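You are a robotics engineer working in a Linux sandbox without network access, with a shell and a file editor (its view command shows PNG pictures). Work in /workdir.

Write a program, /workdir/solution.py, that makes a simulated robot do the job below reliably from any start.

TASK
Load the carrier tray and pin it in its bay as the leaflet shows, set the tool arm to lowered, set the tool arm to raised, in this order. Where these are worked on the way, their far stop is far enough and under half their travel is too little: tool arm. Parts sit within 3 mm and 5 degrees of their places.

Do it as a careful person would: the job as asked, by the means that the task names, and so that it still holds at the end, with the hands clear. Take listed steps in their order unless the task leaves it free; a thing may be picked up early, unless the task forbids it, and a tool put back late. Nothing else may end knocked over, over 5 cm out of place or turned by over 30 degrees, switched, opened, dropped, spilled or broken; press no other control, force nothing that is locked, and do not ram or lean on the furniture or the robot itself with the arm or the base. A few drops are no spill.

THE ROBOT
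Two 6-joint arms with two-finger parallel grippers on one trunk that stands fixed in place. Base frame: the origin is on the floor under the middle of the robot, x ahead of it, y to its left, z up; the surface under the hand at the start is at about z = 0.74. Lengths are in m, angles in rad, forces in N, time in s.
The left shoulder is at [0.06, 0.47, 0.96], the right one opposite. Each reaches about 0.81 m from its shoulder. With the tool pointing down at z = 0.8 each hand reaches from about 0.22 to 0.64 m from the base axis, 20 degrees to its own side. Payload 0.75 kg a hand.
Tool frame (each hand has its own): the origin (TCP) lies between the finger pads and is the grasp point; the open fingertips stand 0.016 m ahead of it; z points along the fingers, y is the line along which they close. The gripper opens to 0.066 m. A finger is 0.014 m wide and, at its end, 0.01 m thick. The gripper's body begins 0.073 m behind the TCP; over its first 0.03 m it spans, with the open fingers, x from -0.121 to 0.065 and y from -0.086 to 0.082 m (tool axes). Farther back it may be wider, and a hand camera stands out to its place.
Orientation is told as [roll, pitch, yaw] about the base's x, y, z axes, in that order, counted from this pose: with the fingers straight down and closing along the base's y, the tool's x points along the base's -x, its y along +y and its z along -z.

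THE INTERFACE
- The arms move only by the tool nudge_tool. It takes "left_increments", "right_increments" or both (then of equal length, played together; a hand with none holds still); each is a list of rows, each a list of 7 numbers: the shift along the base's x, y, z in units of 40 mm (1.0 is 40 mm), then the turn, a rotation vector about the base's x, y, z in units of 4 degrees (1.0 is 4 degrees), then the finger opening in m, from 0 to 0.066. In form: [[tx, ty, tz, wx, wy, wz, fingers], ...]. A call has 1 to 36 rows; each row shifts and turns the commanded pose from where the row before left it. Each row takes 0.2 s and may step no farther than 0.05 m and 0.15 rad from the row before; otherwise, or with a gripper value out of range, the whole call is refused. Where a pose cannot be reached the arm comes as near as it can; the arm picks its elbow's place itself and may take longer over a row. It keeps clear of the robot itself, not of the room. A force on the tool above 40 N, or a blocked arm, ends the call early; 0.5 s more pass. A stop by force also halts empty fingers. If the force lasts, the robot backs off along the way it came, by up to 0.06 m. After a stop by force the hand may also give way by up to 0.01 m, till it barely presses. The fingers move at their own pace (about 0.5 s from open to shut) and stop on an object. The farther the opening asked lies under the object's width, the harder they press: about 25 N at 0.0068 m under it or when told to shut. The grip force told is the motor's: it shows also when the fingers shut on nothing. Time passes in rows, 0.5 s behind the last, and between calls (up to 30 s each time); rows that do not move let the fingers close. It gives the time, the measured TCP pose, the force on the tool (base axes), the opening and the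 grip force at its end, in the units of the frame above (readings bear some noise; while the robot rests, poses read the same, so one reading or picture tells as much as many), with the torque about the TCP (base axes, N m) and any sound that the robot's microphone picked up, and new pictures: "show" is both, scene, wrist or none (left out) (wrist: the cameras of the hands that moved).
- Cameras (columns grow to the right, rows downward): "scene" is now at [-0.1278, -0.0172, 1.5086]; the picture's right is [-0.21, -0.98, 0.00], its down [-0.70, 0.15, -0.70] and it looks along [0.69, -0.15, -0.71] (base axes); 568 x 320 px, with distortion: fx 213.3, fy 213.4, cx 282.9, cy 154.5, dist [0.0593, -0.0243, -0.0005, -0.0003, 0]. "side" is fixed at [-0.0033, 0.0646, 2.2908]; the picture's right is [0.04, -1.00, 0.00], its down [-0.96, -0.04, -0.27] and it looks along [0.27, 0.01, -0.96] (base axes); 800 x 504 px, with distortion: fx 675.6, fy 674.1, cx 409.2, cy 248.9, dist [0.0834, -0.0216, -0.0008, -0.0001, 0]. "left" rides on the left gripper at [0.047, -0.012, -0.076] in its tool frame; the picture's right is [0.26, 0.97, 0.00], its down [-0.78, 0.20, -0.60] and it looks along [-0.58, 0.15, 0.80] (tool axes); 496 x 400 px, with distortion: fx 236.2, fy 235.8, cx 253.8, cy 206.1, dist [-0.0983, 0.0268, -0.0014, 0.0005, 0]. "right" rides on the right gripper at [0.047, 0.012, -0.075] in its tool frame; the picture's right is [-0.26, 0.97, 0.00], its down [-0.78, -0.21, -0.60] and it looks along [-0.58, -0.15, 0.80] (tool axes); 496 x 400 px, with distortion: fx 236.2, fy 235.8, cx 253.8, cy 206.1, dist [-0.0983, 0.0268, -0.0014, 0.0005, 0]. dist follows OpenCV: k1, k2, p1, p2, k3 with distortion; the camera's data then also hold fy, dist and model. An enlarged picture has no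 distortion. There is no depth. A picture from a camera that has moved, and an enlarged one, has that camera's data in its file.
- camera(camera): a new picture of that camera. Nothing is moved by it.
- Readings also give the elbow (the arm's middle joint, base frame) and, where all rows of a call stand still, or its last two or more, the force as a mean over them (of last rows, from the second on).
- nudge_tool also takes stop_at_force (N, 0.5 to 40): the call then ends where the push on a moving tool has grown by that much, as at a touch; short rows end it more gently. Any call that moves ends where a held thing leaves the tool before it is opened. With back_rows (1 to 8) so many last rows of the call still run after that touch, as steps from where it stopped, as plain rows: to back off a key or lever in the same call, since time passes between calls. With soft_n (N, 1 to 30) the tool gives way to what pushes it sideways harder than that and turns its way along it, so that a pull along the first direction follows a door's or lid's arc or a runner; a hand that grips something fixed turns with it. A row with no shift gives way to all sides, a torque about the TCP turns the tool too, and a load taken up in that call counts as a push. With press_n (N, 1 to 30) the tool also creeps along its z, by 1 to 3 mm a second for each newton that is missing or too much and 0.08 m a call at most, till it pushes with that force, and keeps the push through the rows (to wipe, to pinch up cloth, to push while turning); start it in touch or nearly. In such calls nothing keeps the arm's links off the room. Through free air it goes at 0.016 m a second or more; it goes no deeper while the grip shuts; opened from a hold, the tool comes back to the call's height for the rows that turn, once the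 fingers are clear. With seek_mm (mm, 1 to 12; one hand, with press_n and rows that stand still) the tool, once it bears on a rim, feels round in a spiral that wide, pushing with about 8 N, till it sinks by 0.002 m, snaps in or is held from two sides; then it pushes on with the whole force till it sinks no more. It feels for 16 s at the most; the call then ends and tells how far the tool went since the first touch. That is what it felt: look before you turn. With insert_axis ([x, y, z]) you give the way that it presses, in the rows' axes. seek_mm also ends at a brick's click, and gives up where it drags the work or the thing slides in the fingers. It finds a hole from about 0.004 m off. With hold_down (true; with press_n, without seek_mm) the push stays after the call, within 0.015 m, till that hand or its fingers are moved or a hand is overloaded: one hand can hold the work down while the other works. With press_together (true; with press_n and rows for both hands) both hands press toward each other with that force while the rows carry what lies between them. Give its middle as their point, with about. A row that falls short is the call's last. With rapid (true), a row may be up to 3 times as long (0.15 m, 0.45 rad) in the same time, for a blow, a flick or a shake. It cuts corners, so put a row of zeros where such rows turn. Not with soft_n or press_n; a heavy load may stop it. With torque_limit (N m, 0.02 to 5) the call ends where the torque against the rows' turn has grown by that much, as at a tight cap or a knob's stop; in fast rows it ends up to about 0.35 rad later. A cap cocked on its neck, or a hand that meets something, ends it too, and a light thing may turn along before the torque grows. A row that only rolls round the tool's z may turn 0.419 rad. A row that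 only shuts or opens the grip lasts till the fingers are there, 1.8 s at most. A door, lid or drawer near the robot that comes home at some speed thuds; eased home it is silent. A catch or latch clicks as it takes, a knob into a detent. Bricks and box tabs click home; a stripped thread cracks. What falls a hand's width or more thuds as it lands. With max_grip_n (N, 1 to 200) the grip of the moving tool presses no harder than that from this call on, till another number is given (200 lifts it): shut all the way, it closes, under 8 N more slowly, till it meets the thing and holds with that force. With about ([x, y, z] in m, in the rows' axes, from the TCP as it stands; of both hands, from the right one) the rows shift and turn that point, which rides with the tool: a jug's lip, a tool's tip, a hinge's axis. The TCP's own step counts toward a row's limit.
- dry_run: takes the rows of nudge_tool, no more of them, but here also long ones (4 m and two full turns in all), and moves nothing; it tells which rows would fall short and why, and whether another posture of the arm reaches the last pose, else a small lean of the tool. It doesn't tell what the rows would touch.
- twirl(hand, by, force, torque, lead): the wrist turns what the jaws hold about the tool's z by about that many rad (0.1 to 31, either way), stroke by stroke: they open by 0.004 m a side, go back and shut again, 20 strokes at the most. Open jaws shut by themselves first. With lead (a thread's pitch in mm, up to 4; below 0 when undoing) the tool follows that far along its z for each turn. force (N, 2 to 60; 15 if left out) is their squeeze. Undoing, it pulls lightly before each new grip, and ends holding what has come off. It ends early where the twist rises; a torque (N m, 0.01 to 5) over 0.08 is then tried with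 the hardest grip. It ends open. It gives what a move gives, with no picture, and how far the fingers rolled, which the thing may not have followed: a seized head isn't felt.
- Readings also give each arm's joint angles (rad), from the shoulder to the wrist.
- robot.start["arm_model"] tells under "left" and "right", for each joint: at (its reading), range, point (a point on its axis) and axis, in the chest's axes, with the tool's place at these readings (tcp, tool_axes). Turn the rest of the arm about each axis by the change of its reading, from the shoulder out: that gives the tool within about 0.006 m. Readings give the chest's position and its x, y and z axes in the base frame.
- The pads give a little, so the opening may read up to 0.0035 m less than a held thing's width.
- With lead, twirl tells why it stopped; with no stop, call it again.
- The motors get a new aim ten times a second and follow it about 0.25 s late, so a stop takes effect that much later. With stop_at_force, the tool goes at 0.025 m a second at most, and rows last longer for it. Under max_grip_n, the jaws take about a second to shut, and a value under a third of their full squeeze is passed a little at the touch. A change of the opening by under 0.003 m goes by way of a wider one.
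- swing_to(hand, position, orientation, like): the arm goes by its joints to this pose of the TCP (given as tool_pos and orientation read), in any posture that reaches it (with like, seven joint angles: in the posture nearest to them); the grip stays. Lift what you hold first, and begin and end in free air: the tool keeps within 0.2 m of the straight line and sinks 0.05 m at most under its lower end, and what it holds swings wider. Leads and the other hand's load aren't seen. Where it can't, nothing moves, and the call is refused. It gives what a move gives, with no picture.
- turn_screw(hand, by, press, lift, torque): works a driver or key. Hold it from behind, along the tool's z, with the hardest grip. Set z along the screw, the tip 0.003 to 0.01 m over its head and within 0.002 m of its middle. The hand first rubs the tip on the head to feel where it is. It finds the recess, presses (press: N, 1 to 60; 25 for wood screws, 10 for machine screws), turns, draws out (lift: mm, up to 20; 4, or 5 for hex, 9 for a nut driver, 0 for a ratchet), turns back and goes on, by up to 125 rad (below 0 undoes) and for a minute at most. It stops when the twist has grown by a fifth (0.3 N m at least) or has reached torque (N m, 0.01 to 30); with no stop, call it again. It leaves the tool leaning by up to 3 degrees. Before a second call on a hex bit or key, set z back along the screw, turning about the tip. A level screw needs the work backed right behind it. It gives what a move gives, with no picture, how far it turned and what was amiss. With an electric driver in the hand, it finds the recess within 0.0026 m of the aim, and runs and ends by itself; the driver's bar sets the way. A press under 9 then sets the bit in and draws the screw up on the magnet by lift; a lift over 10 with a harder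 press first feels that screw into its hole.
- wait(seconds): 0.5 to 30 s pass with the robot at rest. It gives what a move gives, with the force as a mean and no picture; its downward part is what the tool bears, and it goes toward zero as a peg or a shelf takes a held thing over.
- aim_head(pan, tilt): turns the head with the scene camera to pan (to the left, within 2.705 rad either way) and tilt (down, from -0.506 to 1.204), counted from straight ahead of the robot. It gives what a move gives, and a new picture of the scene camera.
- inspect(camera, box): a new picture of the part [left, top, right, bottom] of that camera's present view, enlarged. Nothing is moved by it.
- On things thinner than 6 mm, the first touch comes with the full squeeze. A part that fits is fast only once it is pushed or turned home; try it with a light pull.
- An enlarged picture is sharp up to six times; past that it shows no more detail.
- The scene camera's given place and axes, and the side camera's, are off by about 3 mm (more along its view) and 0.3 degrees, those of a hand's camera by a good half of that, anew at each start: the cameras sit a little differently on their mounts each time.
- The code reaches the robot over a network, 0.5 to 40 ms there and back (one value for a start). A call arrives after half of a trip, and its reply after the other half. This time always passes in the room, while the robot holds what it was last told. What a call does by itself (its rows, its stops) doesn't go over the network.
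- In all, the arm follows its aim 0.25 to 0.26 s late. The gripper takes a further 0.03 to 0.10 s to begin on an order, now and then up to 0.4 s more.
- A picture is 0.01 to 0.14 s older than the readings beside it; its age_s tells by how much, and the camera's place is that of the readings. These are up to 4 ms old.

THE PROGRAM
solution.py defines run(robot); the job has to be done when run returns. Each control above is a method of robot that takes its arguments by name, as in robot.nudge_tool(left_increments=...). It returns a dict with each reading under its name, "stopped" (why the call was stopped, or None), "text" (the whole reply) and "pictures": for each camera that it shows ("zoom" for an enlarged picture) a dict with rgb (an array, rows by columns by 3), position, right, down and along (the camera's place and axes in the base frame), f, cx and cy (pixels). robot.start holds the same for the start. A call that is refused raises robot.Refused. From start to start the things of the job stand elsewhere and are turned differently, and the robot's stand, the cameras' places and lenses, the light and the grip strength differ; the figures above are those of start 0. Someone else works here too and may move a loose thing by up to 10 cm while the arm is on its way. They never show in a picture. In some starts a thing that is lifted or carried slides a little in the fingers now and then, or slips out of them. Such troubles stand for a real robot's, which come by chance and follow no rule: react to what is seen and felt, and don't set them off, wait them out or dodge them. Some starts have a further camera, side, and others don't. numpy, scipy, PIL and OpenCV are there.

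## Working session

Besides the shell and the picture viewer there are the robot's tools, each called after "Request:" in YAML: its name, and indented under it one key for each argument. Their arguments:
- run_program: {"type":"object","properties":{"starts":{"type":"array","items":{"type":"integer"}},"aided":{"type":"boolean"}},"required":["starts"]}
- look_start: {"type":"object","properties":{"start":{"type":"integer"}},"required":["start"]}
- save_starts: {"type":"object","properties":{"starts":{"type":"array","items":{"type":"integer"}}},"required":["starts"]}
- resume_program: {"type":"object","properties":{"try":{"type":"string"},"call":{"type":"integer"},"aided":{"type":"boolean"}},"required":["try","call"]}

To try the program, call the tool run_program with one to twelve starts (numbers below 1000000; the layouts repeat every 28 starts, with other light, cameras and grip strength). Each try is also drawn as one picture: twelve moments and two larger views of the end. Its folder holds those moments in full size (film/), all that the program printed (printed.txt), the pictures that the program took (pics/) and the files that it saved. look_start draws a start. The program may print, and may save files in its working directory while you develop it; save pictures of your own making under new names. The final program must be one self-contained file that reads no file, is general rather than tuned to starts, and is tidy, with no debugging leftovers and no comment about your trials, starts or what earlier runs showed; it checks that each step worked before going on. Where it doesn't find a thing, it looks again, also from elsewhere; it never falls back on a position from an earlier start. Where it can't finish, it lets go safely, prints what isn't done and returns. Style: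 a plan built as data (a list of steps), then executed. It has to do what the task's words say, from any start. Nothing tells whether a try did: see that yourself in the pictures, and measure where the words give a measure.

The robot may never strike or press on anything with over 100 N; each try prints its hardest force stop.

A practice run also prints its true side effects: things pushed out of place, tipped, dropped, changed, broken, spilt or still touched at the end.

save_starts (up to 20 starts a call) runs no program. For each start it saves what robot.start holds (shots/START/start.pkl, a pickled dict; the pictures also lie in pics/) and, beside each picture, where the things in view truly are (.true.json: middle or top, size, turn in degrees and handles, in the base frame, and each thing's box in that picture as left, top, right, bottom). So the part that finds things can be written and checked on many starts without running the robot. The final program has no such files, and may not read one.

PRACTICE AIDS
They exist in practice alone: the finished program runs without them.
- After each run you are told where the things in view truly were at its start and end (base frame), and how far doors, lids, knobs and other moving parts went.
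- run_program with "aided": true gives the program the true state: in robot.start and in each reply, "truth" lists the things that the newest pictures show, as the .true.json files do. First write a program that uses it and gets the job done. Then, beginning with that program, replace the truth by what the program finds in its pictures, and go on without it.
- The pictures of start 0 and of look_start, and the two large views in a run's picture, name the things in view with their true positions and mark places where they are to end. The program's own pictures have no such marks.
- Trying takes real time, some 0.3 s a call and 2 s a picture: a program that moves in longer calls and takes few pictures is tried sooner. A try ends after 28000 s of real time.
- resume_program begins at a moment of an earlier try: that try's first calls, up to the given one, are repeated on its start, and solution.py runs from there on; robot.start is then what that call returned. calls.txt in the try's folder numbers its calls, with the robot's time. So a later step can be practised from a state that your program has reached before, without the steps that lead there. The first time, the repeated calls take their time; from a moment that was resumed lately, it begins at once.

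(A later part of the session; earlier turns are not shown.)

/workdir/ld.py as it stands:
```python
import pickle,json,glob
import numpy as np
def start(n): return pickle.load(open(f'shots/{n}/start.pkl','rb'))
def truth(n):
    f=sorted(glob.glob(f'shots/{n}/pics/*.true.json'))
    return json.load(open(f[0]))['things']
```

```bash
cd /workdir; python3 -c "
from ld import *
for n in range(40):
    s=start(n)
    T=truth(n)
    g=lambda nm:[t for t in T if t['name']==nm]
    tr=g('carrier tray')[0]; pin=g('index pin')[0]; arm=g('tool arm')[0]
    print(n,'side' in s['pictures'],'tray',tr['centre'][:2],tr['yaw'],tr['size'],'pin',pin['centre'],pin['foot_top_z'],pin.get('tilt'),'arm',arm['centre'],arm['handles'])
    print('     ',[(t['centre'],t['tilt']) for t in g('sample coil')], set(t['name'] for t in T)-{'carrier tray','index pin','tool arm','sample coil'})
"
python3 - <<'E'
import cv2,numpy as np
for k in range(0,28,4):
    ims=[]
    for n in range(k,k+4):
        im=cv2.imread(f'/workdir/shots/{n}/pics/000_side.png')
        if im is None: im=np.zeros((504,800,3),np.uint8)
        im=im[0:400,100:760]
        im=cv2.resize(im,None,fx=1.4,fy=1.4,interpolation=cv2.INTER_CUBIC)
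        cv2.putText(im,str(n),(10,30),0,1,(0,255,255),2)
        ims.append(im)
    cv2.imwrite(f'/workdir/pics/side_{k}.png',np.vstack([np.hstack(ims[:2]),np.hstack(ims[2:])]))
E
```

```text
0 True tray [0.461, 0.252] 53.0 [0.196, 0.206, 0.036] pin [0.282, 0.123, 0.76] [0.74, 0.781] 0 arm [0.505, -0.021, 0.981] [[0.505, -0.169, 0.938]]
      [([0.231, -0.066, 0.773], 0), ([0.468, -0.073, 0.783], 0), ([0.447, -0.013, 0.783], 0), ([0.353, 0.065, 0.783], 0), ([0.35, -0.423, 0.773], 0), ([0.36, -0.013, 0.783], 0)] {'fourth feeler'}
1 True tray [0.462, 0.179] -166.0 [0.196, 0.206, 0.036] pin [0.268, 0.025, 0.76] [0.74, 0.781] 0 arm [0.505, -0.121, 0.981] [[0.505, -0.269, 0.938]]
      [([0.323, -0.13, 0.783], 0), ([0.259, -0.201, 0.783], 0), ([0.283, -0.266, 0.773], 0), ([0.486, -0.425, 0.773], 0), ([0.46, -0.268, 0.773], 0), ([0.539, -0.297, 0.773], 0)] set()
2 True tray [0.494, 0.253] 122.0 [0.196, 0.206, 0.036] pin [0.279, 0.002, 0.76] [0.74, 0.781] 0 arm [0.555, -0.071, 0.981] [[0.555, -0.219, 0.938]]
      [([0.558, -0.385, 0.773], 0), ([0.557, -0.25, 0.773], 0), ([0.323, -0.22, 0.773], 0), ([0.494, -0.043, 0.783], 0), ([0.441, -0.203, 0.747], 95), ([0.579, -0.071, 0.783], 0)] {'fifth feeler'}
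3 True tray [0.448, 0.33] -176.0 [0.196, 0.206, 0.036] pin [0.253, 0.158, 0.76] [0.74, 0.781] 0 arm [0.505, -0.021, 0.981] [[0.505, -0.169, 0.938]]
      [([0.415, -0.354, 0.773], 0), ([0.301, -0.437, 0.773], 0), ([0.534, -0.025, 0.783], 0), ([0.395, 0.013, 0.783], 0), ([0.522, -0.183, 0.773], 0), ([0.456, -0.203, 0.773], 0)] {'fifth feeler', 'fourth feeler', 'sixth feeler'}
4 True tray [0.457, 0.352] -18.0 [0.196, 0.206, 0.036] pin [0.418, -0.082, 0.76] [0.74, 0.781] 0 arm [0.555, 0.029, 0.981] [[0.555, -0.119, 0.938]]
      [([0.614, -0.196, 0.773], 0), ([0.315, -0.105, 0.773], 0), ([0.362, 0.029, 0.783], 0), ([0.464, 0.069, 0.783], 0), ([0.527, -0.193, 0.773], 0), ([0.434, -0.008, 0.783], 0)] {'fifth feeler', 'fourth feeler'}
5 True tray [0.454, 0.314] -78.0 [0.196, 0.206, 0.036] pin [0.387, 0.163, 0.76] [0.74, 0.781] 0 arm [0.505, -0.021, 0.981] [[0.505, -0.169, 0.938]]
      [([0.491, -0.278, 0.773], 0), ([0.344, -0.146, 0.773], 0), ([0.43, 0.046, 0.783], 0), ([0.333, 0.02, 0.783], 0), ([0.412, -0.051, 0.783], 0), ([0.46, -0.176, 0.773], 0)] set()
6 True tray [0.446, 0.445] -162.0 [0.196, 0.206, 0.036] pin [0.484, 0.225, 0.76] [0.74, 0.781] 0 arm [0.555, 0.029, 0.981] [[0.555, -0.119, 0.938]]
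      [([0.39, -0.098, 0.773], 0), ([0.387, 0.091, 0.783], 0), ([0.413, 0.022, 0.783], 0), ([0.544, 0.081, 0.783], 0), ([0.675, -0.159, 0.773], 0), ([0.29, -0.185, 0.773], 0)] {'fifth feeler', 'fourth feeler', 'sixth feeler'}
7 True tray [0.505, 0.3] 31.0 [0.196, 0.206, 0.036] pin [0.304, 0.233, 0.76] [0.74, 0.781] 0 arm [0.505, -0.021, 0.981] [[0.505, -0.169, 0.938]]
      [([0.469, 0.006, 0.783], 0), ([0.239, -0.348, 0.773], 0), ([0.457, -0.169, 0.747], 84), ([0.342, -0.164, 0.773], 0), ([0.587, -0.164, 0.773], 0), ([0.386, -0.053, 0.783], 0)] {'fifth feeler', 'fourth feeler'}
8 True tray [0.419, 0.293] 5.0 [0.196, 0.206, 0.036] pin [0.405, 0.108, 0.76] [0.748, 0.772] 90 arm [0.505, -0.021, 0.981] [[0.505, -0.169, 0.938]]
      [([0.448, -0.01, 0.783], 0), ([0.472, 0.072, 0.783], 0), ([0.594, -0.162, 0.773], 0), ([0.435, -0.055, 0.783], 0), ([0.375, 0.005, 0.783], 0), ([0.455, -0.24, 0.773], 0)] {'fifth feeler', 'fourth feeler'}
9 True tray [0.512, 0.467] -174.0 [0.196, 0.206, 0.036] pin [0.605, 0.266, 0.75] [0.736, 0.764] 90 arm [0.555, 0.029, 0.981] [[0.555, -0.119, 0.938]]
      [([0.329, -0.356, 0.773], 0), ([0.512, 0.003, 0.783], 0), ([0.283, -0.227, 0.773], 0), ([0.325, -0.112, 0.773], 0), ([0.58, -0.166, 0.773], 0), ([0.457, -0.102, 0.773], 0)] {'fifth feeler', 'fourth feeler', 'sixth feeler'}
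10 True tray [0.417, 0.353] 168.0 [0.196, 0.206, 0.036] pin [0.33, 0.2, 0.76] [0.74, 0.781] 0 arm [0.555, 0.029, 0.981] [[0.555, -0.119, 0.938]]
      [([0.328, 0.029, 0.783], 0), ([0.551, -0.264, 0.773], 0), ([0.495, 0.058, 0.783], 0), ([0.401, 0.016, 0.783], 0), ([0.414, -0.113, 0.747], 84), ([0.385, -0.339, 0.773], 0)] {'fifth feeler', 'fourth feeler', 'sixth feeler'}
11 True tray [0.465, 0.381] -162.0 [0.196, 0.206, 0.036] pin [0.407, 0.209, 0.76] [0.74, 0.781] 0 arm [0.505, -0.021, 0.981] [[0.505, -0.169, 0.938]]
      [([0.345, -0.114, 0.783], 0), ([0.477, -0.427, 0.773], 0), ([0.51, 0.002, 0.783], 0), ([0.302, 0.023, 0.783], 0), ([0.55, -0.287, 0.773], 0), ([0.478, -0.213, 0.773], 0)] {'fourth feeler'}
12 True tray [0.385, 0.235] -100.0 [0.196, 0.206, 0.036] pin [0.476, 0.076, 0.76] [0.74, 0.781] 0 arm [0.505, -0.121, 0.981] [[0.505, -0.269, 0.938]]
      [([0.317, -0.09, 0.783], 0), ([0.43, -0.078, 0.783], 0), ([0.439, -0.533, 0.773], 0), ([0.567, -0.3, 0.773], 0), ([0.47, -0.275, 0.773], 0), ([0.462, -0.411, 0.773], 0)] {'fourth feeler'}
13 True tray [0.421, 0.426] -174.0 [0.196, 0.206, 0.036] pin [0.384, 0.275, 0.76] [0.74, 0.781] 0 arm [0.555, 0.029, 0.981] [[0.555, -0.119, 0.938]]
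      [([0.345, 0.146, 0.783], 0), ([0.374, 0.007, 0.783], 0), ([0.535, 0.033, 0.783], 0), ([0.418, 0.109, 0.783], 0), ([0.508, -0.155, 0.773], 0), ([0.544, -0.267, 0.773], 0)] {'fifth feeler', 'fourth feeler', 'sixth feeler'}
14 True tray [0.504, 0.417] -82.0 [0.196, 0.206, 0.036] pin [0.34, 0.268, 0.76] [0.74, 0.781] 0 arm [0.555, 0.029, 0.981] [[0.555, -0.119, 0.938]]
      [([0.305, 0.162, 0.783], 0), ([0.476, 0.078, 0.783], 0), ([0.584, -0.135, 0.773], 0), ([0.476, -0.198, 0.773], 0), ([0.325, -0.376, 0.773], 0), ([0.49, 0.011, 0.783], 0)] {'fourth feeler'}
15 True tray [0.494, 0.433] -76.0 [0.196, 0.206, 0.036] pin [0.291, 0.055, 0.76] [0.74, 0.781] 0 arm [0.555, 0.029, 0.981] [[0.555, -0.119, 0.938]]
      [([0.328, -0.012, 0.783], 0), ([0.48, -0.329, 0.773], 0), ([0.54, -0.145, 0.773], 0), ([0.485, 0.002, 0.783], 0), ([0.343, -0.071, 0.783], 0), ([0.426, -0.392, 0.773], 0)] {'fifth feeler', 'fourth feeler'}
16 True tray [0.429, 0.396] 137.0 [0.196, 0.206, 0.036] pin [0.305, 0.194, 0.76] [0.74, 0.781] 0 arm [0.555, 0.029, 0.981] [[0.555, -0.119, 0.938]]
      [([0.485, 0.018, 0.783], 0), ([0.539, -0.001, 0.783], 0), ([0.475, -0.401, 0.773], 0), ([0.307, -0.139, 0.773], 0), ([0.385, -0.33, 0.773], 0), ([0.543, -0.183, 0.773], 0)] {'fifth feeler', 'fourth feeler'}
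17 True tray [0.451, 0.259] -116.0 [0.196, 0.206, 0.036] pin [0.258, 0.139, 0.76] [0.74, 0.781] 0 arm [0.505, -0.071, 0.981] [[0.505, -0.219, 0.938]]
      [([0.306, -0.21, 0.773], 0), ([0.475, -0.255, 0.773], 0), ([0.472, -0.079, 0.783], 0), ([0.399, -0.122, 0.783], 0), ([0.338, -0.484, 0.773], 0), ([0.379, -0.032, 0.783], 0)] {'fourth feeler'}
18 True tray [0.38, 0.305] 159.0 [0.196, 0.206, 0.036] pin [0.244, 0.039, 0.76] [0.74, 0.781] 0 arm [0.505, -0.021, 0.981] [[0.505, -0.169, 0.938]]
      [([0.537, -0.043, 0.783], 0), ([0.355, 0.003, 0.783], 0), ([0.524, -0.211, 0.773], 0), ([0.235, -0.185, 0.773], 0), ([0.517, -0.378, 0.773], 0), ([0.26, -0.278, 0.773], 0)] {'fifth feeler', 'fourth feeler'}
19 True tray [0.425, 0.266] 19.0 [0.196, 0.206, 0.036] pin [0.255, 0.244, 0.76] [0.74, 0.781] 0 arm [0.505, -0.021, 0.981] [[0.505, -0.169, 0.938]]
      [([0.52, -0.172, 0.773], 0), ([0.461, -0.024, 0.783], 0), ([0.264, -0.34, 0.773], 0), ([0.415, 0.072, 0.783], 0), ([0.247, -0.266, 0.773], 0), ([0.238, -0.066, 0.773], 0)] {'sixth feeler'}
20 True tray [0.438, 0.342] 162.0 [0.196, 0.206, 0.036] pin [0.599, 0.225, 0.76] [0.74, 0.781] 0 arm [0.555, 0.029, 0.981] [[0.555, -0.119, 0.938]]
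      [([0.344, -0.123, 0.773], 0), ([0.494, -0.11, 0.773], 0), ([0.281, -0.121, 0.773], 0), ([0.511, -0.006, 0.783], 0), ([0.414, 0.022, 0.783], 0), ([0.49, 0.091, 0.783], 0)] {'fifth feeler', 'fourth feeler'}
21 True tray [0.456, 0.363] 38.0 [0.196, 0.206, 0.036] pin [0.332, -0.106, 0.76] [0.74, 0.781] 0 arm [0.555, 0.029, 0.981] [[0.555, -0.119, 0.938]]
      [([0.571, 0.034, 0.783], 0), ([0.575, -0.271, 0.773], 0), ([0.487, 0.083, 0.783], 0), ([0.394, 0.084, 0.783], 0), ([0.478, -0.333, 0.773], 0), ([0.419, -0.118, 0.773], 0)] {'fifth feeler', 'fourth feeler'}
22 True tray [0.527, 0.31] -45.0 [0.196, 0.206, 0.036] pin [0.279, 0.018, 0.76] [0.74, 0.781] 0 arm [0.555, 0.029, 0.981] [[0.555, -0.119, 0.938]]
      [([0.487, 0.024, 0.783], 0), ([0.384, -0.304, 0.773], 0), ([0.58, -0.105, 0.773], 0), ([0.485, -0.339, 0.773], 0), ([0.373, -0.067, 0.783], 0), ([0.51, -0.13, 0.773], 0)] {'fifth feeler', 'fourth feeler', 'sixth feeler'}
23 True tray [0.467, 0.244] 112.0 [0.196, 0.206, 0.036] pin [0.462, 0.076, 0.76] [0.74, 0.781] 0 arm [0.555, -0.071, 0.981] [[0.555, -0.219, 0.938]]
      [([0.377, -0.46, 0.773], 0), ([0.593, -0.312, 0.773], 0), ([0.575, -0.141, 0.783], 0), ([0.478, -0.225, 0.773], 0), ([0.527, -0.084, 0.783], 0), ([0.289, -0.143, 0.773], 0)] {'fifth feeler', 'fourth feeler'}
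24 True tray [0.403, 0.338] -112.0 [0.196, 0.206, 0.036] pin [0.256, 0.034, 0.76] [0.74, 0.781] 0 arm [0.505, -0.021, 0.981] [[0.505, -0.169, 0.938]]
      [([0.358, -0.147, 0.773], 0), ([0.523, -0.24, 0.773], 0), ([0.34, -0.024, 0.783], 0), ([0.418, 0.021, 0.783], 0), ([0.563, -0.146, 0.773], 0), ([0.27, -0.379, 0.773], 0)] {'fifth feeler'}
25 True tray [0.489, 0.37] 112.0 [0.196, 0.206, 0.036] pin [0.3, 0.106, 0.76] [0.74, 0.781] 0 arm [0.555, 0.029, 0.981] [[0.555, -0.119, 0.938]]
      [([0.622, -0.283, 0.773], 0), ([0.45, -0.009, 0.783], 0), ([0.534, -0.125, 0.773], 0), ([0.319, -0.11, 0.773], 0), ([0.509, -0.026, 0.783], 0), ([0.417, -0.366, 0.773], 0)] {'fifth feeler', 'fourth feeler'}
26 True tray [0.372, 0.296] 165.0 [0.196, 0.206, 0.036] pin [0.576, 0.168, 0.76] [0.74, 0.781] 0 arm [0.505, -0.021, 0.981] [[0.505, -0.169, 0.938]]
      [([0.274, 0.104, 0.783], 0), ([0.42, -0.112, 0.783], 0), ([0.252, -0.184, 0.773], 0), ([0.45, 0.043, 0.783], 0), ([0.467, -0.305, 0.773], 0), ([0.558, -0.161, 0.773], 0)] {'fifth feeler', 'fourth feeler'}
27 True tray [0.45, 0.326] 107.0 [0.196, 0.206, 0.036] pin [0.435, -0.076, 0.76] [0.74, 0.781] 0 arm [0.555, 0.029, 0.981] [[0.555, -0.119, 0.938]]
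      [([0.313, -0.339, 0.773], 0), ([0.394, -0.111, 0.773], 0), ([0.373, 0.039, 0.783], 0), ([0.58, -0.176, 0.773], 0), ([0.318, -0.052, 0.783], 0), ([0.505, -0.008, 0.783], 0)] {'fifth feeler', 'fourth feeler', 'sixth feeler'}
28 True tray [0.461, 0.252] 53.0 [0.196, 0.206, 0.036] pin [0.282, 0.123, 0.76] [0.74, 0.781] 0 arm [0.505, -0.021, 0.981] [[0.505, -0.169, 0.938]]
      [([0.231, -0.066, 0.773], 0), ([0.468, -0.073, 0.783], 0), ([0.447, -0.013, 0.783], 0), ([0.353, 0.065, 0.783], 0), ([0.35, -0.423, 0.773], 0), ([0.36, -0.013, 0.783], 0)] {'fourth feeler', 'sixth feeler'}
29 True tray [0.462, 0.179] -166.0 [0.196, 0.206, 0.036] pin [0.268, 0.025, 0.76] [0.74, 0.781] 0 arm [0.505, -0.121, 0.981] [[0.505, -0.269, 0.938]]
      [([0.323, -0.13, 0.783], 0), ([0.259, -0.201, 0.783], 0), ([0.283, -0.266, 0.773], 0), ([0.486, -0.425, 0.773], 0), ([0.46, -0.268, 0.773], 0), ([0.539, -0.297, 0.773], 0)] set()
30 True tray [0.494, 0.253] 122.0 [0.196, 0.206, 0.036] pin [0.279, 0.002, 0.76] [0.74, 0.781] 0 arm [0.555, -0.071, 0.981] [[0.555, -0.219, 0.938]]
      [([0.559, -0.384, 0.773], 0), ([0.558, -0.249, 0.773], 0), ([0.323, -0.22, 0.773], 0), ([0.494, -0.042, 0.783], 0), ([0.441, -0.203, 0.747], 95), ([0.579, -0.071, 0.783], 0)] {'fourth feeler'}
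31 True tray [0.448, 0.33] -176.0 [0.196, 0.206, 0.036] pin [0.253, 0.158, 0.76] [0.74, 0.781] 0 arm [0.505, -0.021, 0.981] [[0.505, -0.169, 0.938]]
      [([0.415, -0.354, 0.773], 0), ([0.301, -0.437, 0.773], 0), ([0.534, -0.025, 0.783], 0), ([0.395, 0.013, 0.783], 0), ([0.522, -0.183, 0.773], 0), ([0.456, -0.203, 0.773], 0)] {'fifth feeler', 'fourth feeler', 'sixth feeler'}
32 True tray [0.457, 0.352] -18.0 [0.196, 0.206, 0.036] pin [0.418, -0.082, 0.76] [0.74, 0.781] 0 arm [0.555, 0.029, 0.981] [[0.555, -0.119, 0.938]]
      [([0.614, -0.196, 0.773], 0), ([0.315, -0.105, 0.773], 0), ([0.362, 0.029, 0.783], 0), ([0.464, 0.069, 0.783], 0), ([0.527, -0.193, 0.773], 0), ([0.434, -0.008, 0.783], 0)] {'fifth feeler', 'fourth feeler'}
33 True tray [0.454, 0.314] -78.0 [0.196, 0.206, 0.036] pin [0.387, 0.163, 0.76] [0.74, 0.781] 0 arm [0.505, -0.021, 0.981] [[0.505, -0.169, 0.938]]
      [([0.491, -0.278, 0.773], 0), ([0.344, -0.146, 0.773], 0), ([0.43, 0.046, 0.783], 0), ([0.333, 0.02, 0.783], 0), ([0.412, -0.051, 0.783], 0), ([0.46, -0.176, 0.773], 0)] {'fifth feeler', 'fourth feeler'}
34 True tray [0.446, 0.445] -162.0 [0.196, 0.206, 0.036] pin [0.484, 0.225, 0.76] [0.74, 0.781] 0 arm [0.555, 0.029, 0.981] [[0.555, -0.119, 0.938]]
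      [([0.39, -0.097, 0.773], 0), ([0.387, 0.091, 0.783], 0), ([0.413, 0.022, 0.783], 0), ([0.544, 0.081, 0.783], 0), ([0.675, -0.159, 0.773], 0), ([0.29, -0.185, 0.773], 0)] {'fourth feeler'}
35 True tray [0.505, 0.3] 31.0 [0.196, 0.206, 0.036] pin [0.304, 0.233, 0.76] [0.74, 0.781] 0 arm [0.505, -0.021, 0.981] [[0.505, -0.169, 0.938]]
      [([0.469, 0.006, 0.783], 0), ([0.239, -0.348, 0.773], 0), ([0.457, -0.169, 0.747], 84), ([0.342, -0.164, 0.773], 0), ([0.587, -0.164, 0.773], 0), ([0.386, -0.053, 0.783], 0)] {'fifth feeler', 'fourth feeler'}
36 True tray [0.419, 0.293] 5.0 [0.196, 0.206, 0.036] pin [0.405, 0.108, 0.76] [0.748, 0.772] 90 arm [0.505, -0.021, 0.981] [[0.505, -0.169, 0.938]]
      [([0.448, -0.01, 0.783], 0), ([0.472, 0.072, 0.783], 0), ([0.594, -0.161, 0.773], 0), ([0.435, -0.055, 0.783], 0), ([0.375, 0.005, 0.783], 0), ([0.455, -0.24, 0.773], 0)] {'fifth feeler', 'fourth feeler', 'sixth feeler'}
37 True tray [0.511, 0.467] -174.0 [0.196, 0.206, 0.036] pin [0.605, 0.266, 0.75] [0.736, 0.764] 90 arm [0.555, 0.029, 0.981] [[0.555, -0.119, 0.938]]
      [([0.329, -0.356, 0.773], 0), ([0.512, 0.003, 0.783], 0), ([0.283, -0.227, 0.773], 0), ([0.325, -0.112, 0.773], 0), ([0.581, -0.166, 0.773], 0), ([0.457, -0.102, 0.773], 0)] {'fifth feeler', 'fourth feeler', 'sixth feeler'}
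38 True tray [0.417, 0.353] 168.0 [0.196, 0.206, 0.036] pin [0.33, 0.2, 0.76] [0.74, 0.781] 0 arm [0.555, 0.029, 0.981] [[0.555, -0.119, 0.938]]
      [([0.328, 0.029, 0.783], 0), ([0.551, -0.264, 0.773], 0), ([0.495, 0.058, 0.783], 0), ([0.401, 0.016, 0.783], 0), ([0.414, -0.113, 0.747], 84), ([0.385, -0.339, 0.773], 0)] {'fifth feeler', 'fourth feeler', 'sixth feeler'}
39 True tray [0.465, 0.381] -162.0 [0.196, 0.206, 0.036] pin [0.407, 0.209, 0.76] [0.74, 0.781] 0 arm [0.505, -0.021, 0.981] [[0.505, -0.169, 0.938]]
      [([0.345, -0.114, 0.783], 0), ([0.477, -0.427, 0.773], 0), ([0.51, 0.002, 0.783], 0), ([0.302, 0.023, 0.783], 0), ([0.55, -0.287, 0.773], 0), ([0.478, -0.213, 0.773], 0)] {'fifth feeler', 'fourth feeler'}
```

View /workdir/pics/side_0.png

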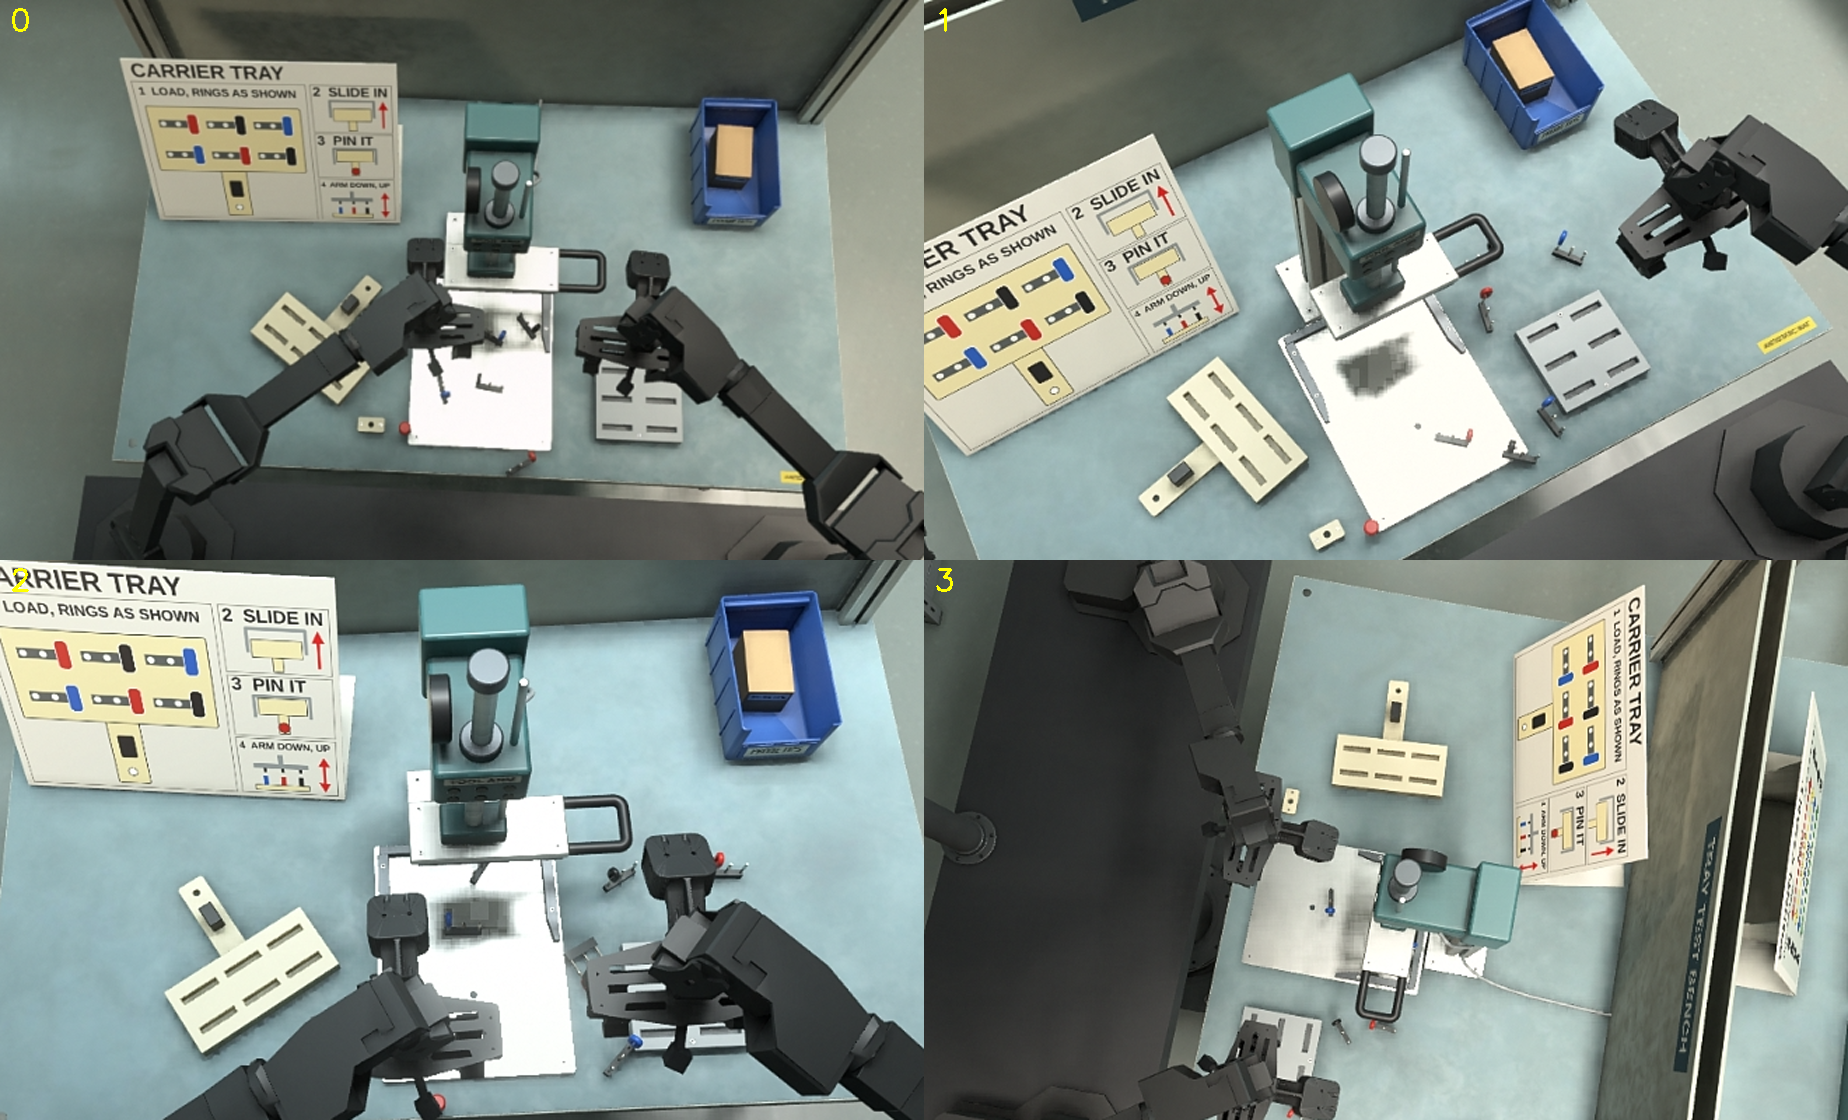

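View /workdir/pics/side_4.png

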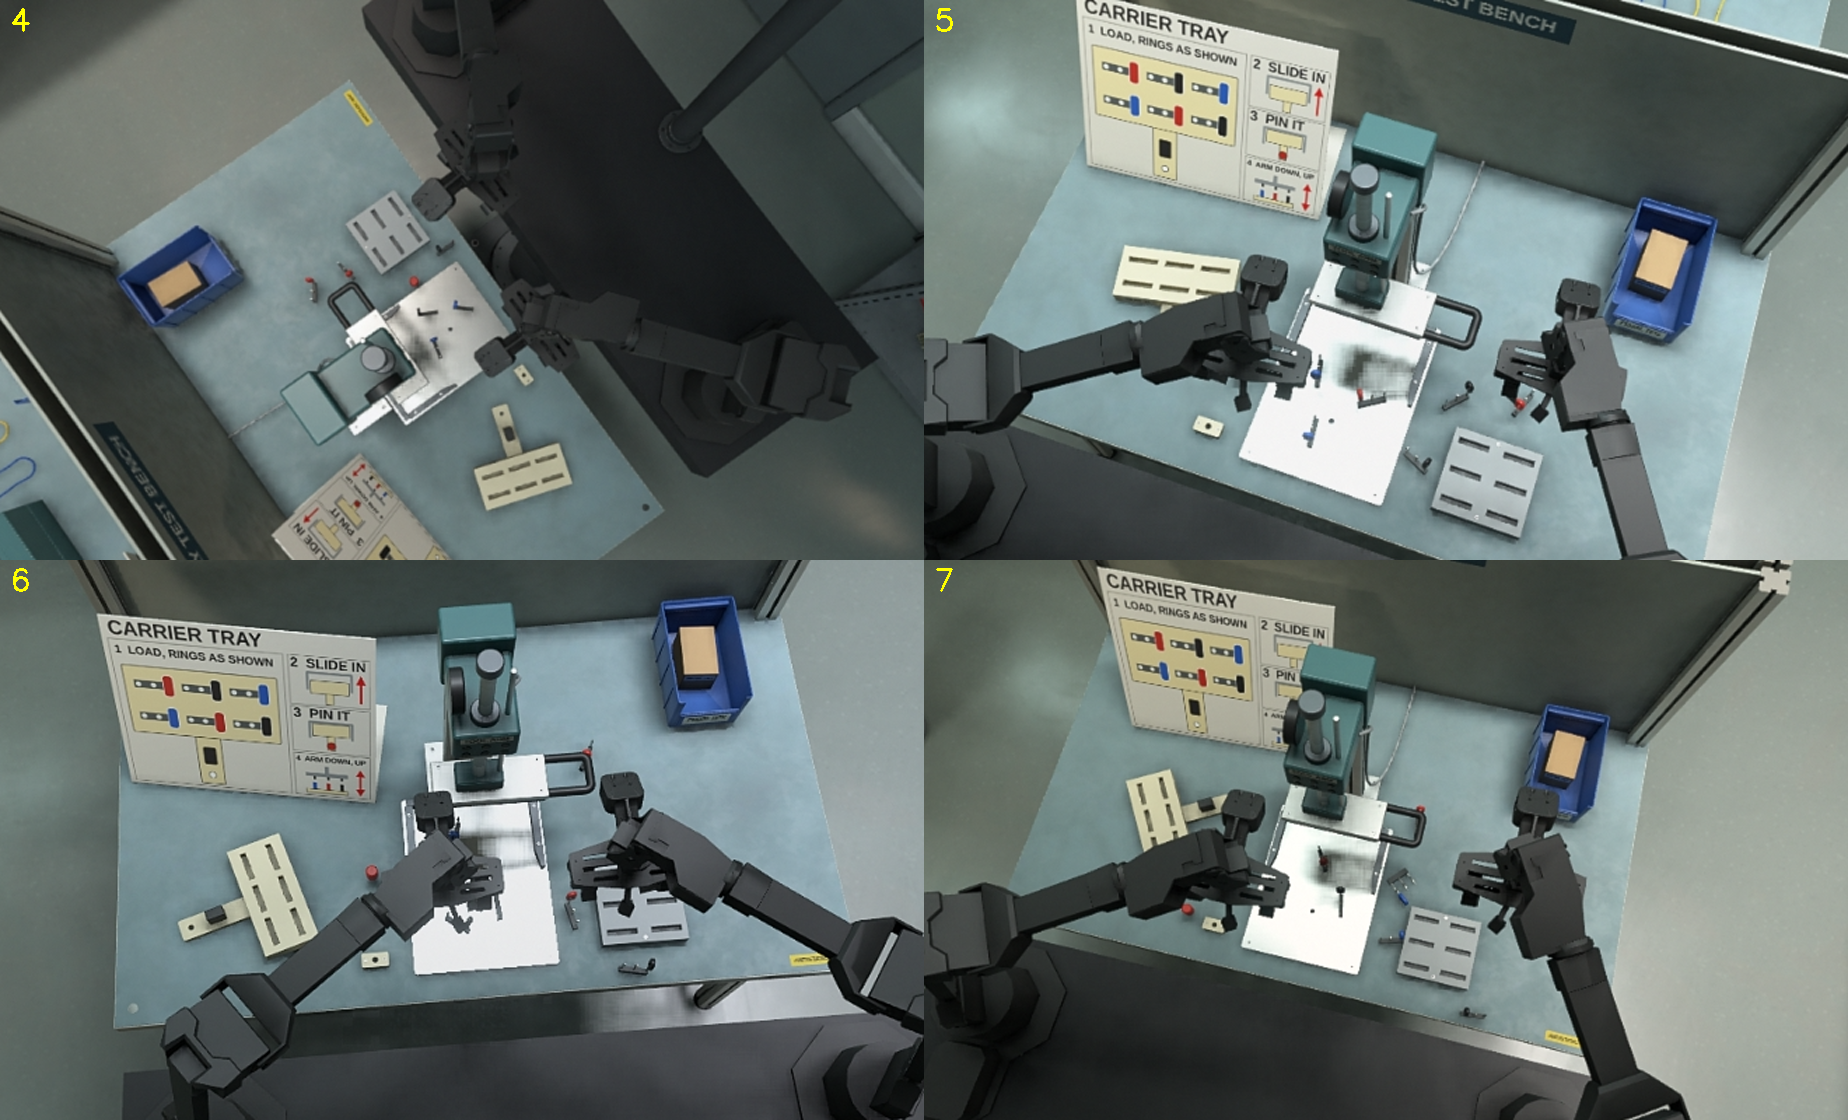

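View /workdir/pics/side_8.png

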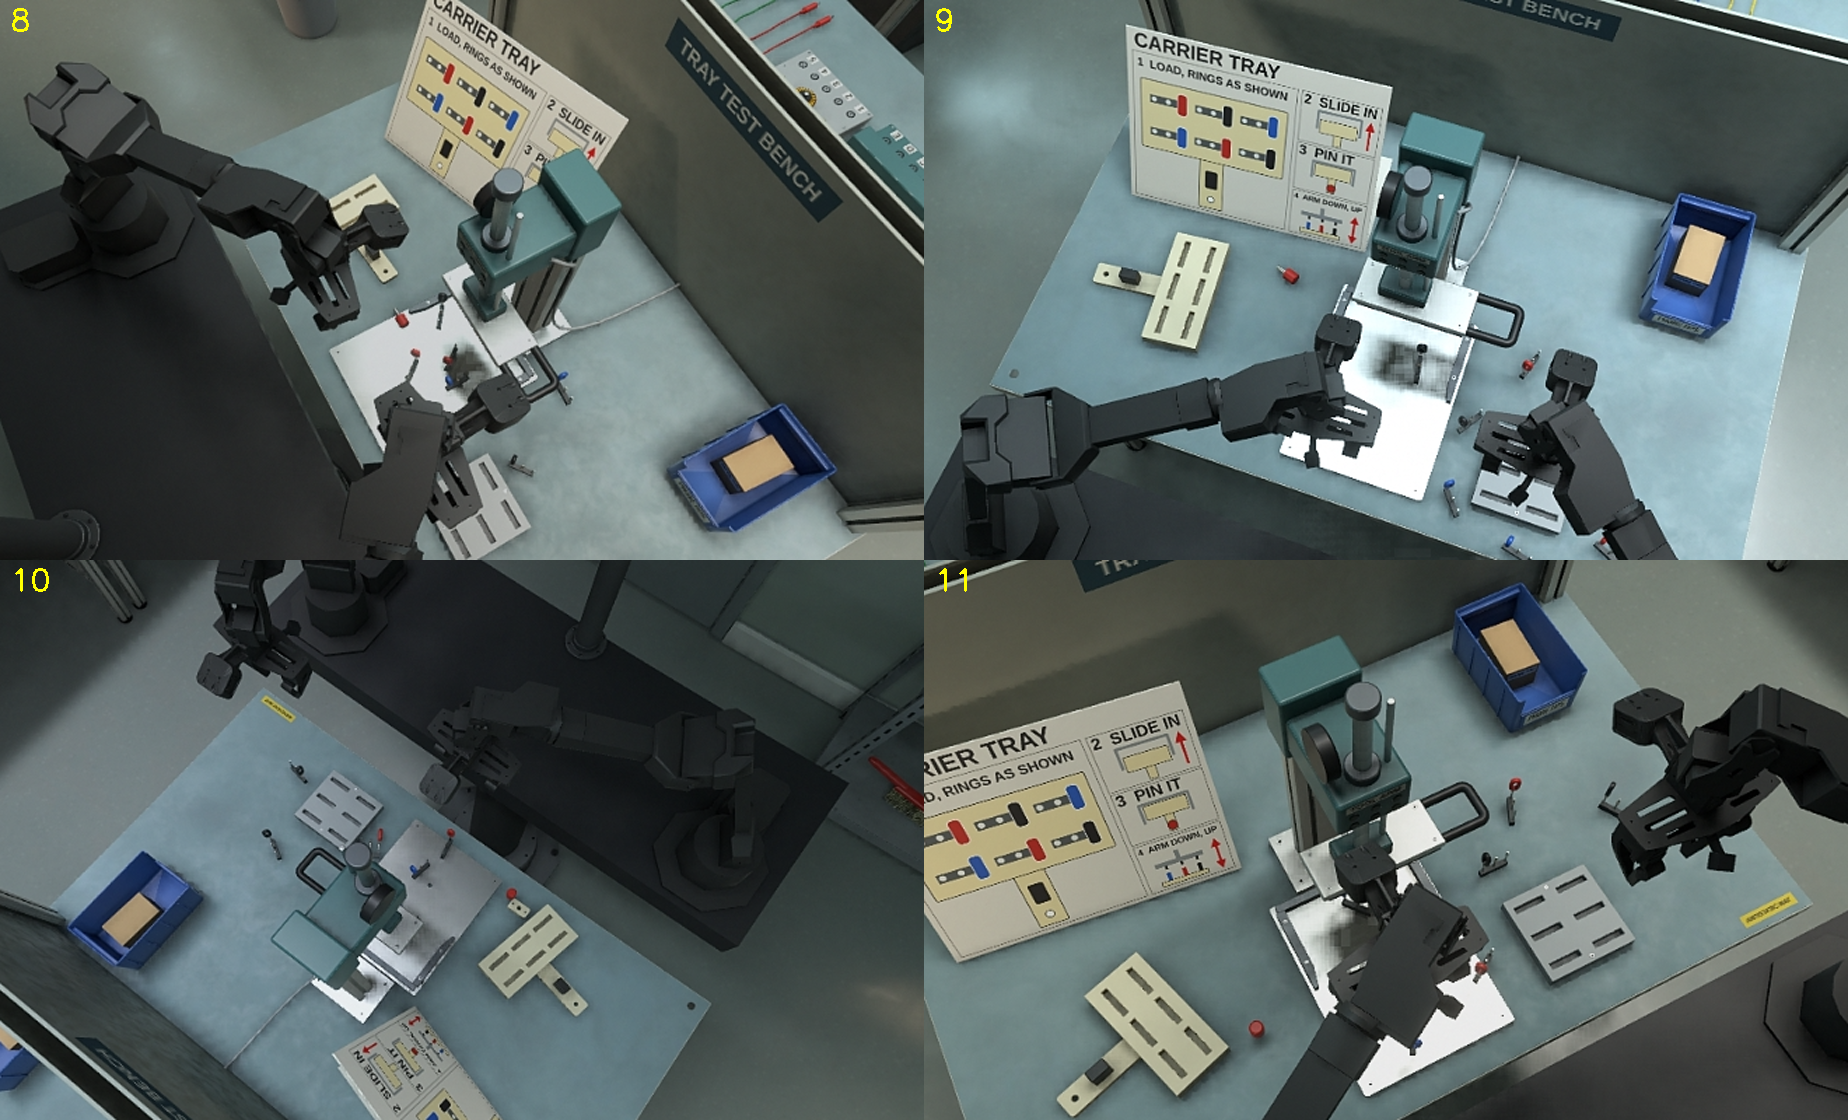

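Request:
look_start:
  start: 2

```text
time_s: 0.0
left_tool_pos: [0.2883, 0.0327, 1.0691]
left_orientation: [0.013, 0.006, -0.002]
left_wrist_force: [-0.6, 1.3, -0.3]
left_wrist_torque: [-0.02, 0.0, 0.0]
left_finger_gap: 0.0661
left_grip_force: 0.0
left_joint angles: [1.089, 0.553, 0.0, 0.731, 0.0, 1.871, 1.087]
left_elbow: [0.1562, 0.2839, 1.1874]
right_tool_pos: [0.3026, -0.1851, 1.113]
right_orientation: [-0.009, 0.003, 0.002]
right_wrist_force: [-1.0, 0.3, 0.1]
right_wrist_torque: [0.01, -0.02, 0.02]
right_finger_gap: 0.0661
right_grip_force: 0.0
right_joint angles: [0.867, 0.073, 0.0, 1.304, -0.002, 1.773, 0.864]
right_elbow: [0.1119, -0.4069, 1.2522]
chest position: [-0.0001, 0.0001, 0.9599]
chest axes: [[1.0, -0.0002, 0.0], [0.0002, 1.0, 0.0], [0.0, 0.0, 1.0]]
head pan, tilt: [0.023, 0.651]
pictures: runs/003_start2/pics/000_scene.png, runs/003_start2/pics/000_right.png, runs/003_start2/pics/000_left.png, runs/003_start2/pics/000_side.png
```

View /workdir/runs/003_start2/pics/000_side.png

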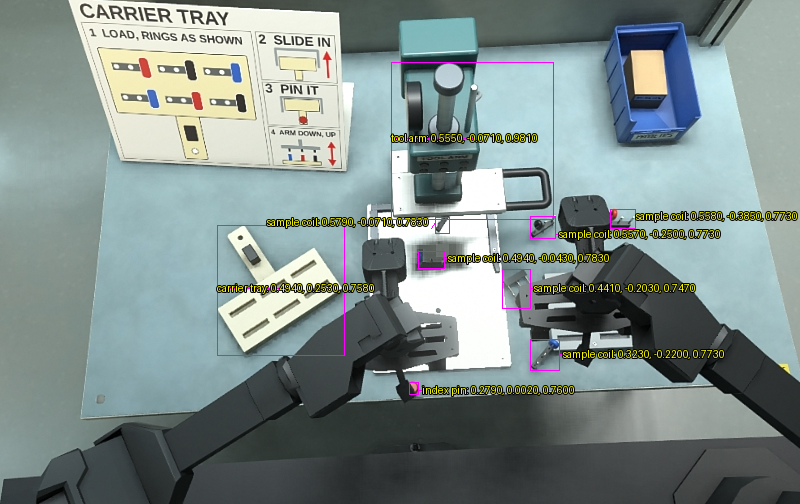

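```bash
cd /workdir; ls -R runs | head; cat > solution.py <<'E'
import numpy as np, pickle
def proj(pic,p):
    d=np.array(p)-pic['position']
    x,y,z=d@pic['right'],d@pic['down'],d@pic['along']
    x/=z;y/=z
    k=pic.get('dist',[0]*5); r2=x*x+y*y; s=1+k[0]*r2+k[1]*r2*r2
    return np.array([pic['cx']+pic['f']*x*s,pic['cy']+pic['f']*y*s])
def run(robot):
    s=robot.start
    T=s['truth']
    print(T)
    log=[]
    def go(l,r):
        nonlocal s
        dl=np.array(l)-s['left_tool_pos']; dr=np.array(r)-s['right_tool_pos']
        n=int(max(np.linalg.norm(dl),np.linalg.norm(dr))/0.03)+1
        s=robot.nudge_tool(left_increments=[list(dl/n/0.04)+[0,0,0,0.066]]*n,right_increments=[list(dr/n/0.04)+[0,0,0,0.066]]*n,show='both')
        print(s['text']); log.append(s)
    go([0.25,0.55,1.1],[0.25,-0.6,1.1])
    def zoom(cam,p,half):
        pic=s['pictures'][cam]
        u,v=proj(pic,p)
        H,W=pic['rgb'].shape[:2]
        b=[int(max(0,u-half)),int(max(0,v-half*0.75)),int(min(W,u+half)),int(min(H,v+half*0.75))]
        try:
            r=robot.inspect(camera=cam,box=b)
            print(b,r['text'],{k:(v if k!='rgb' else v.shape) for k,v in r['pictures']['zoom'].items()}); log.append(r)
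        except robot.Refused as e: print('ref',e)
    r=robot.camera(camera='side'); s['pictures']['side']=r['pictures']['side']; log.append(r)
    T=r['truth'] if isinstance(r['truth'],list) else r['truth']['things']
    for t in T:
        if t['name'] in('carrier tray','tool arm'):
            zoom('scene',t['centre'],50); zoom('side',t['centre'],80)
    zoom('scene',[0.45,-0.07,0.75],50)
    zoom('side',[0.45,-0.07,0.75],120)
    zoom('scene',[0.72,0.25,0.85],50)
    zoom('scene',[0.45,-0.2,0.75],25)
    zoom('scene',[0.45,-0.1,0.75],200)
    zoom('scene',[0.28,0.0,0.75],10)
    pickle.dump(log,open('log.pkl','wb'))
E
```

```text
runs:
003_start2

runs/003_start2:
pics

runs/003_start2/pics:
000_left.json
000_left.png
000_right.json
```

Request:
run_program:
  starts: [2]
  aided: true

```text
start 2: the program ran to its end; ended at 5 s after 12 calls; force stops 0; side effects: none; picture: runs/004_start2/film.png
truly, at the start (base frame, m): carrier tray middle [0.494, 0.253, 0.758], turned 122.0 degrees; sample coil middle [0.558, -0.385, 0.773], turned 86.0 degrees; sample coil middle [0.557, -0.25, 0.773], turned 121.0 degrees; sample coil middle [0.323, -0.22, 0.773], turned -45.0 degrees; sample coil middle [0.494, -0.043, 0.783], turned 88.0 degrees; sample coil middle [0.441, -0.203, 0.747], turned 120.0 degrees; sample coil middle [0.579, -0.071, 0.783], turned -35.0 degrees; index pin middle [0.279, 0.002, 0.76], turned 44.0 degrees; tool arm middle [0.555, -0.071, 0.981], slid to 0.0 (shut 0.0, open 0.08); fifth feeler middle [0.533, -0.07, 0.913], slid to -0.0 (shut 0.0, open 0.007)
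truly, at the end (base frame, m): carrier tray middle [0.494, 0.253, 0.758], turned 122.0 degrees; sample coil middle [0.558, -0.385, 0.773], turned 86.0 degrees; sample coil middle [0.557, -0.25, 0.773], turned 121.0 degrees; sample coil middle [0.323, -0.22, 0.773], turned -45.0 degrees; sample coil middle [0.494, -0.043, 0.783], turned 88.0 degrees; sample coil middle [0.441, -0.203, 0.747], turned 120.0 degrees; sample coil middle [0.579, -0.071, 0.783], turned -35.0 degrees; index pin middle [0.279, 0.002, 0.76], turned 44.0 degrees; tool arm middle [0.555, -0.071, 0.981], slid to 0.0 (shut 0.0, open 0.08)
truly, parts that move: tool arm slides from 0 (shut) to 80 (open) mm: 0 at the start, 0 to 0 on the way, 0 at the end; fifth feeler slides from 0 (shut) to 7 (open) mm: -0 at the start, -0 to -0 on the way, -0 at the end
204]), 'right': array([ 0.0227, -0.9997,  0.    ]), 'down': array([-0.6052, -0.0137, -0.796 ]), 'along': array([ 0.7957,  0.0181, -0.6054]), 'f': 901.5, 'cx': 194.9, 'cy': 138.1, 'age_s': 0.038, 'rgb': (319, 568, 3)}
[372, 120, 532, 240] 4.22 times; it has an f, cx and cy of its own {'position': array([0.1399, 0.0141, 1.9018]), 'right': array([-0.0493, -0.9988,  0.    ]), 'down': array([-0.946 ,  0.0467, -0.3208]), 'along': array([ 0.3204, -0.0158, -0.9471]), 'f': 2851.9, 'cx': 220.1, 'cy': 543.1, 'age_s': 0.02, 'rgb': (506, 800, 3)}
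[252, 179, 352, 254] 4.31 times; it has an f, cx and cy of its own {'position': array([-0.1203,  0.002 ,  1.5204]), 'right': array([ 0.0227, -0.9997,  0.    ]), 'down': array([-0.6052, -0.0137, -0.796 ]), 'along': array([ 0.7957,  0.0181, -0.6054]), 'f': 911.7, 'cx': 202.2, 'cy': -105.2, 'age_s': 0.051, 'rgb': (319, 568, 3)}
[328, 199, 568, 379] 2.81 times; it has an f, cx and cy of its own {'position': array([0.1399, 0.0141, 1.9018]), 'right': array([-0.0493, -0.9988,  0.    ]), 'down': array([-0.946 ,  0.0467, -0.3208]), 'along': array([ 0.3204, -0.0158, -0.9471]), 'f': 1897.8, 'cx': 291.8, 'cy': 140.1, 'age_s': 0.033, 'rgb': (506, 800, 3)}
[187, 121, 287, 196] 4.26 times; it has an f, cx and cy of its own {'position': array([-0.1203,  0.002 ,  1.5204]), 'right': array([ 0.0227, -0.9997,  0.    ]), 'down': array([-0.6052, -0.0137, -0.796 ]), 'along': array([ 0.7957,  0.0181, -0.6054]), 'f': 901.5, 'cx': 477.3, 'cy': 142.5, 'age_s': 0.044, 'rgb': (319, 568, 3)}
[307, 198, 357, 236] 8.46 times; it has an f, cx and cy of its own {'position': array([-0.1203,  0.002 ,  1.5204]), 'right': array([ 0.0227, -0.9997,  0.    ]), 'down': array([-0.6052, -0.0137, -0.796 ]), 'along': array([ 0.7957,  0.0181, -0.6054]), 'f': 1788.9, 'cx': -128.3, 'cy': -365.4, 'age_s': 0.05, 'rgb': (319, 568, 3)}
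[109, 66, 509, 320] 1.28 times; it has an f, cx and cy of its own {'position': array([-0.1203,  0.002 ,  1.5204]), 'right': array([ 0.0227, -0.9997,  0.    ]), 'down': array([-0.6052, -0.0137, -0.796 ]), 'along': array([ 0.7957,  0.0181, -0.6054]), 'f': 271.1, 'cx': 251.4, 'cy': 112.1, 'age_s': 0.047, 'rgb': (319, 568, 3)}
[275, 248, 295, 263] 15.20 times; it has an f, cx and cy of its own {'position': array([-0.1203,  0.002 ,  1.5204]), 'right': array([ 0.0227, -0.9997,  0.    ]), 'down': array([-0.6052, -0.0137, -0.796 ]), 'along': array([ 0.7957,  0.0181, -0.6054]), 'f': 3212.9, 'cx': 252.0, 'cy': -1357.6, 'age_s': 0.053, 'rgb': (319, 568, 3)}
```

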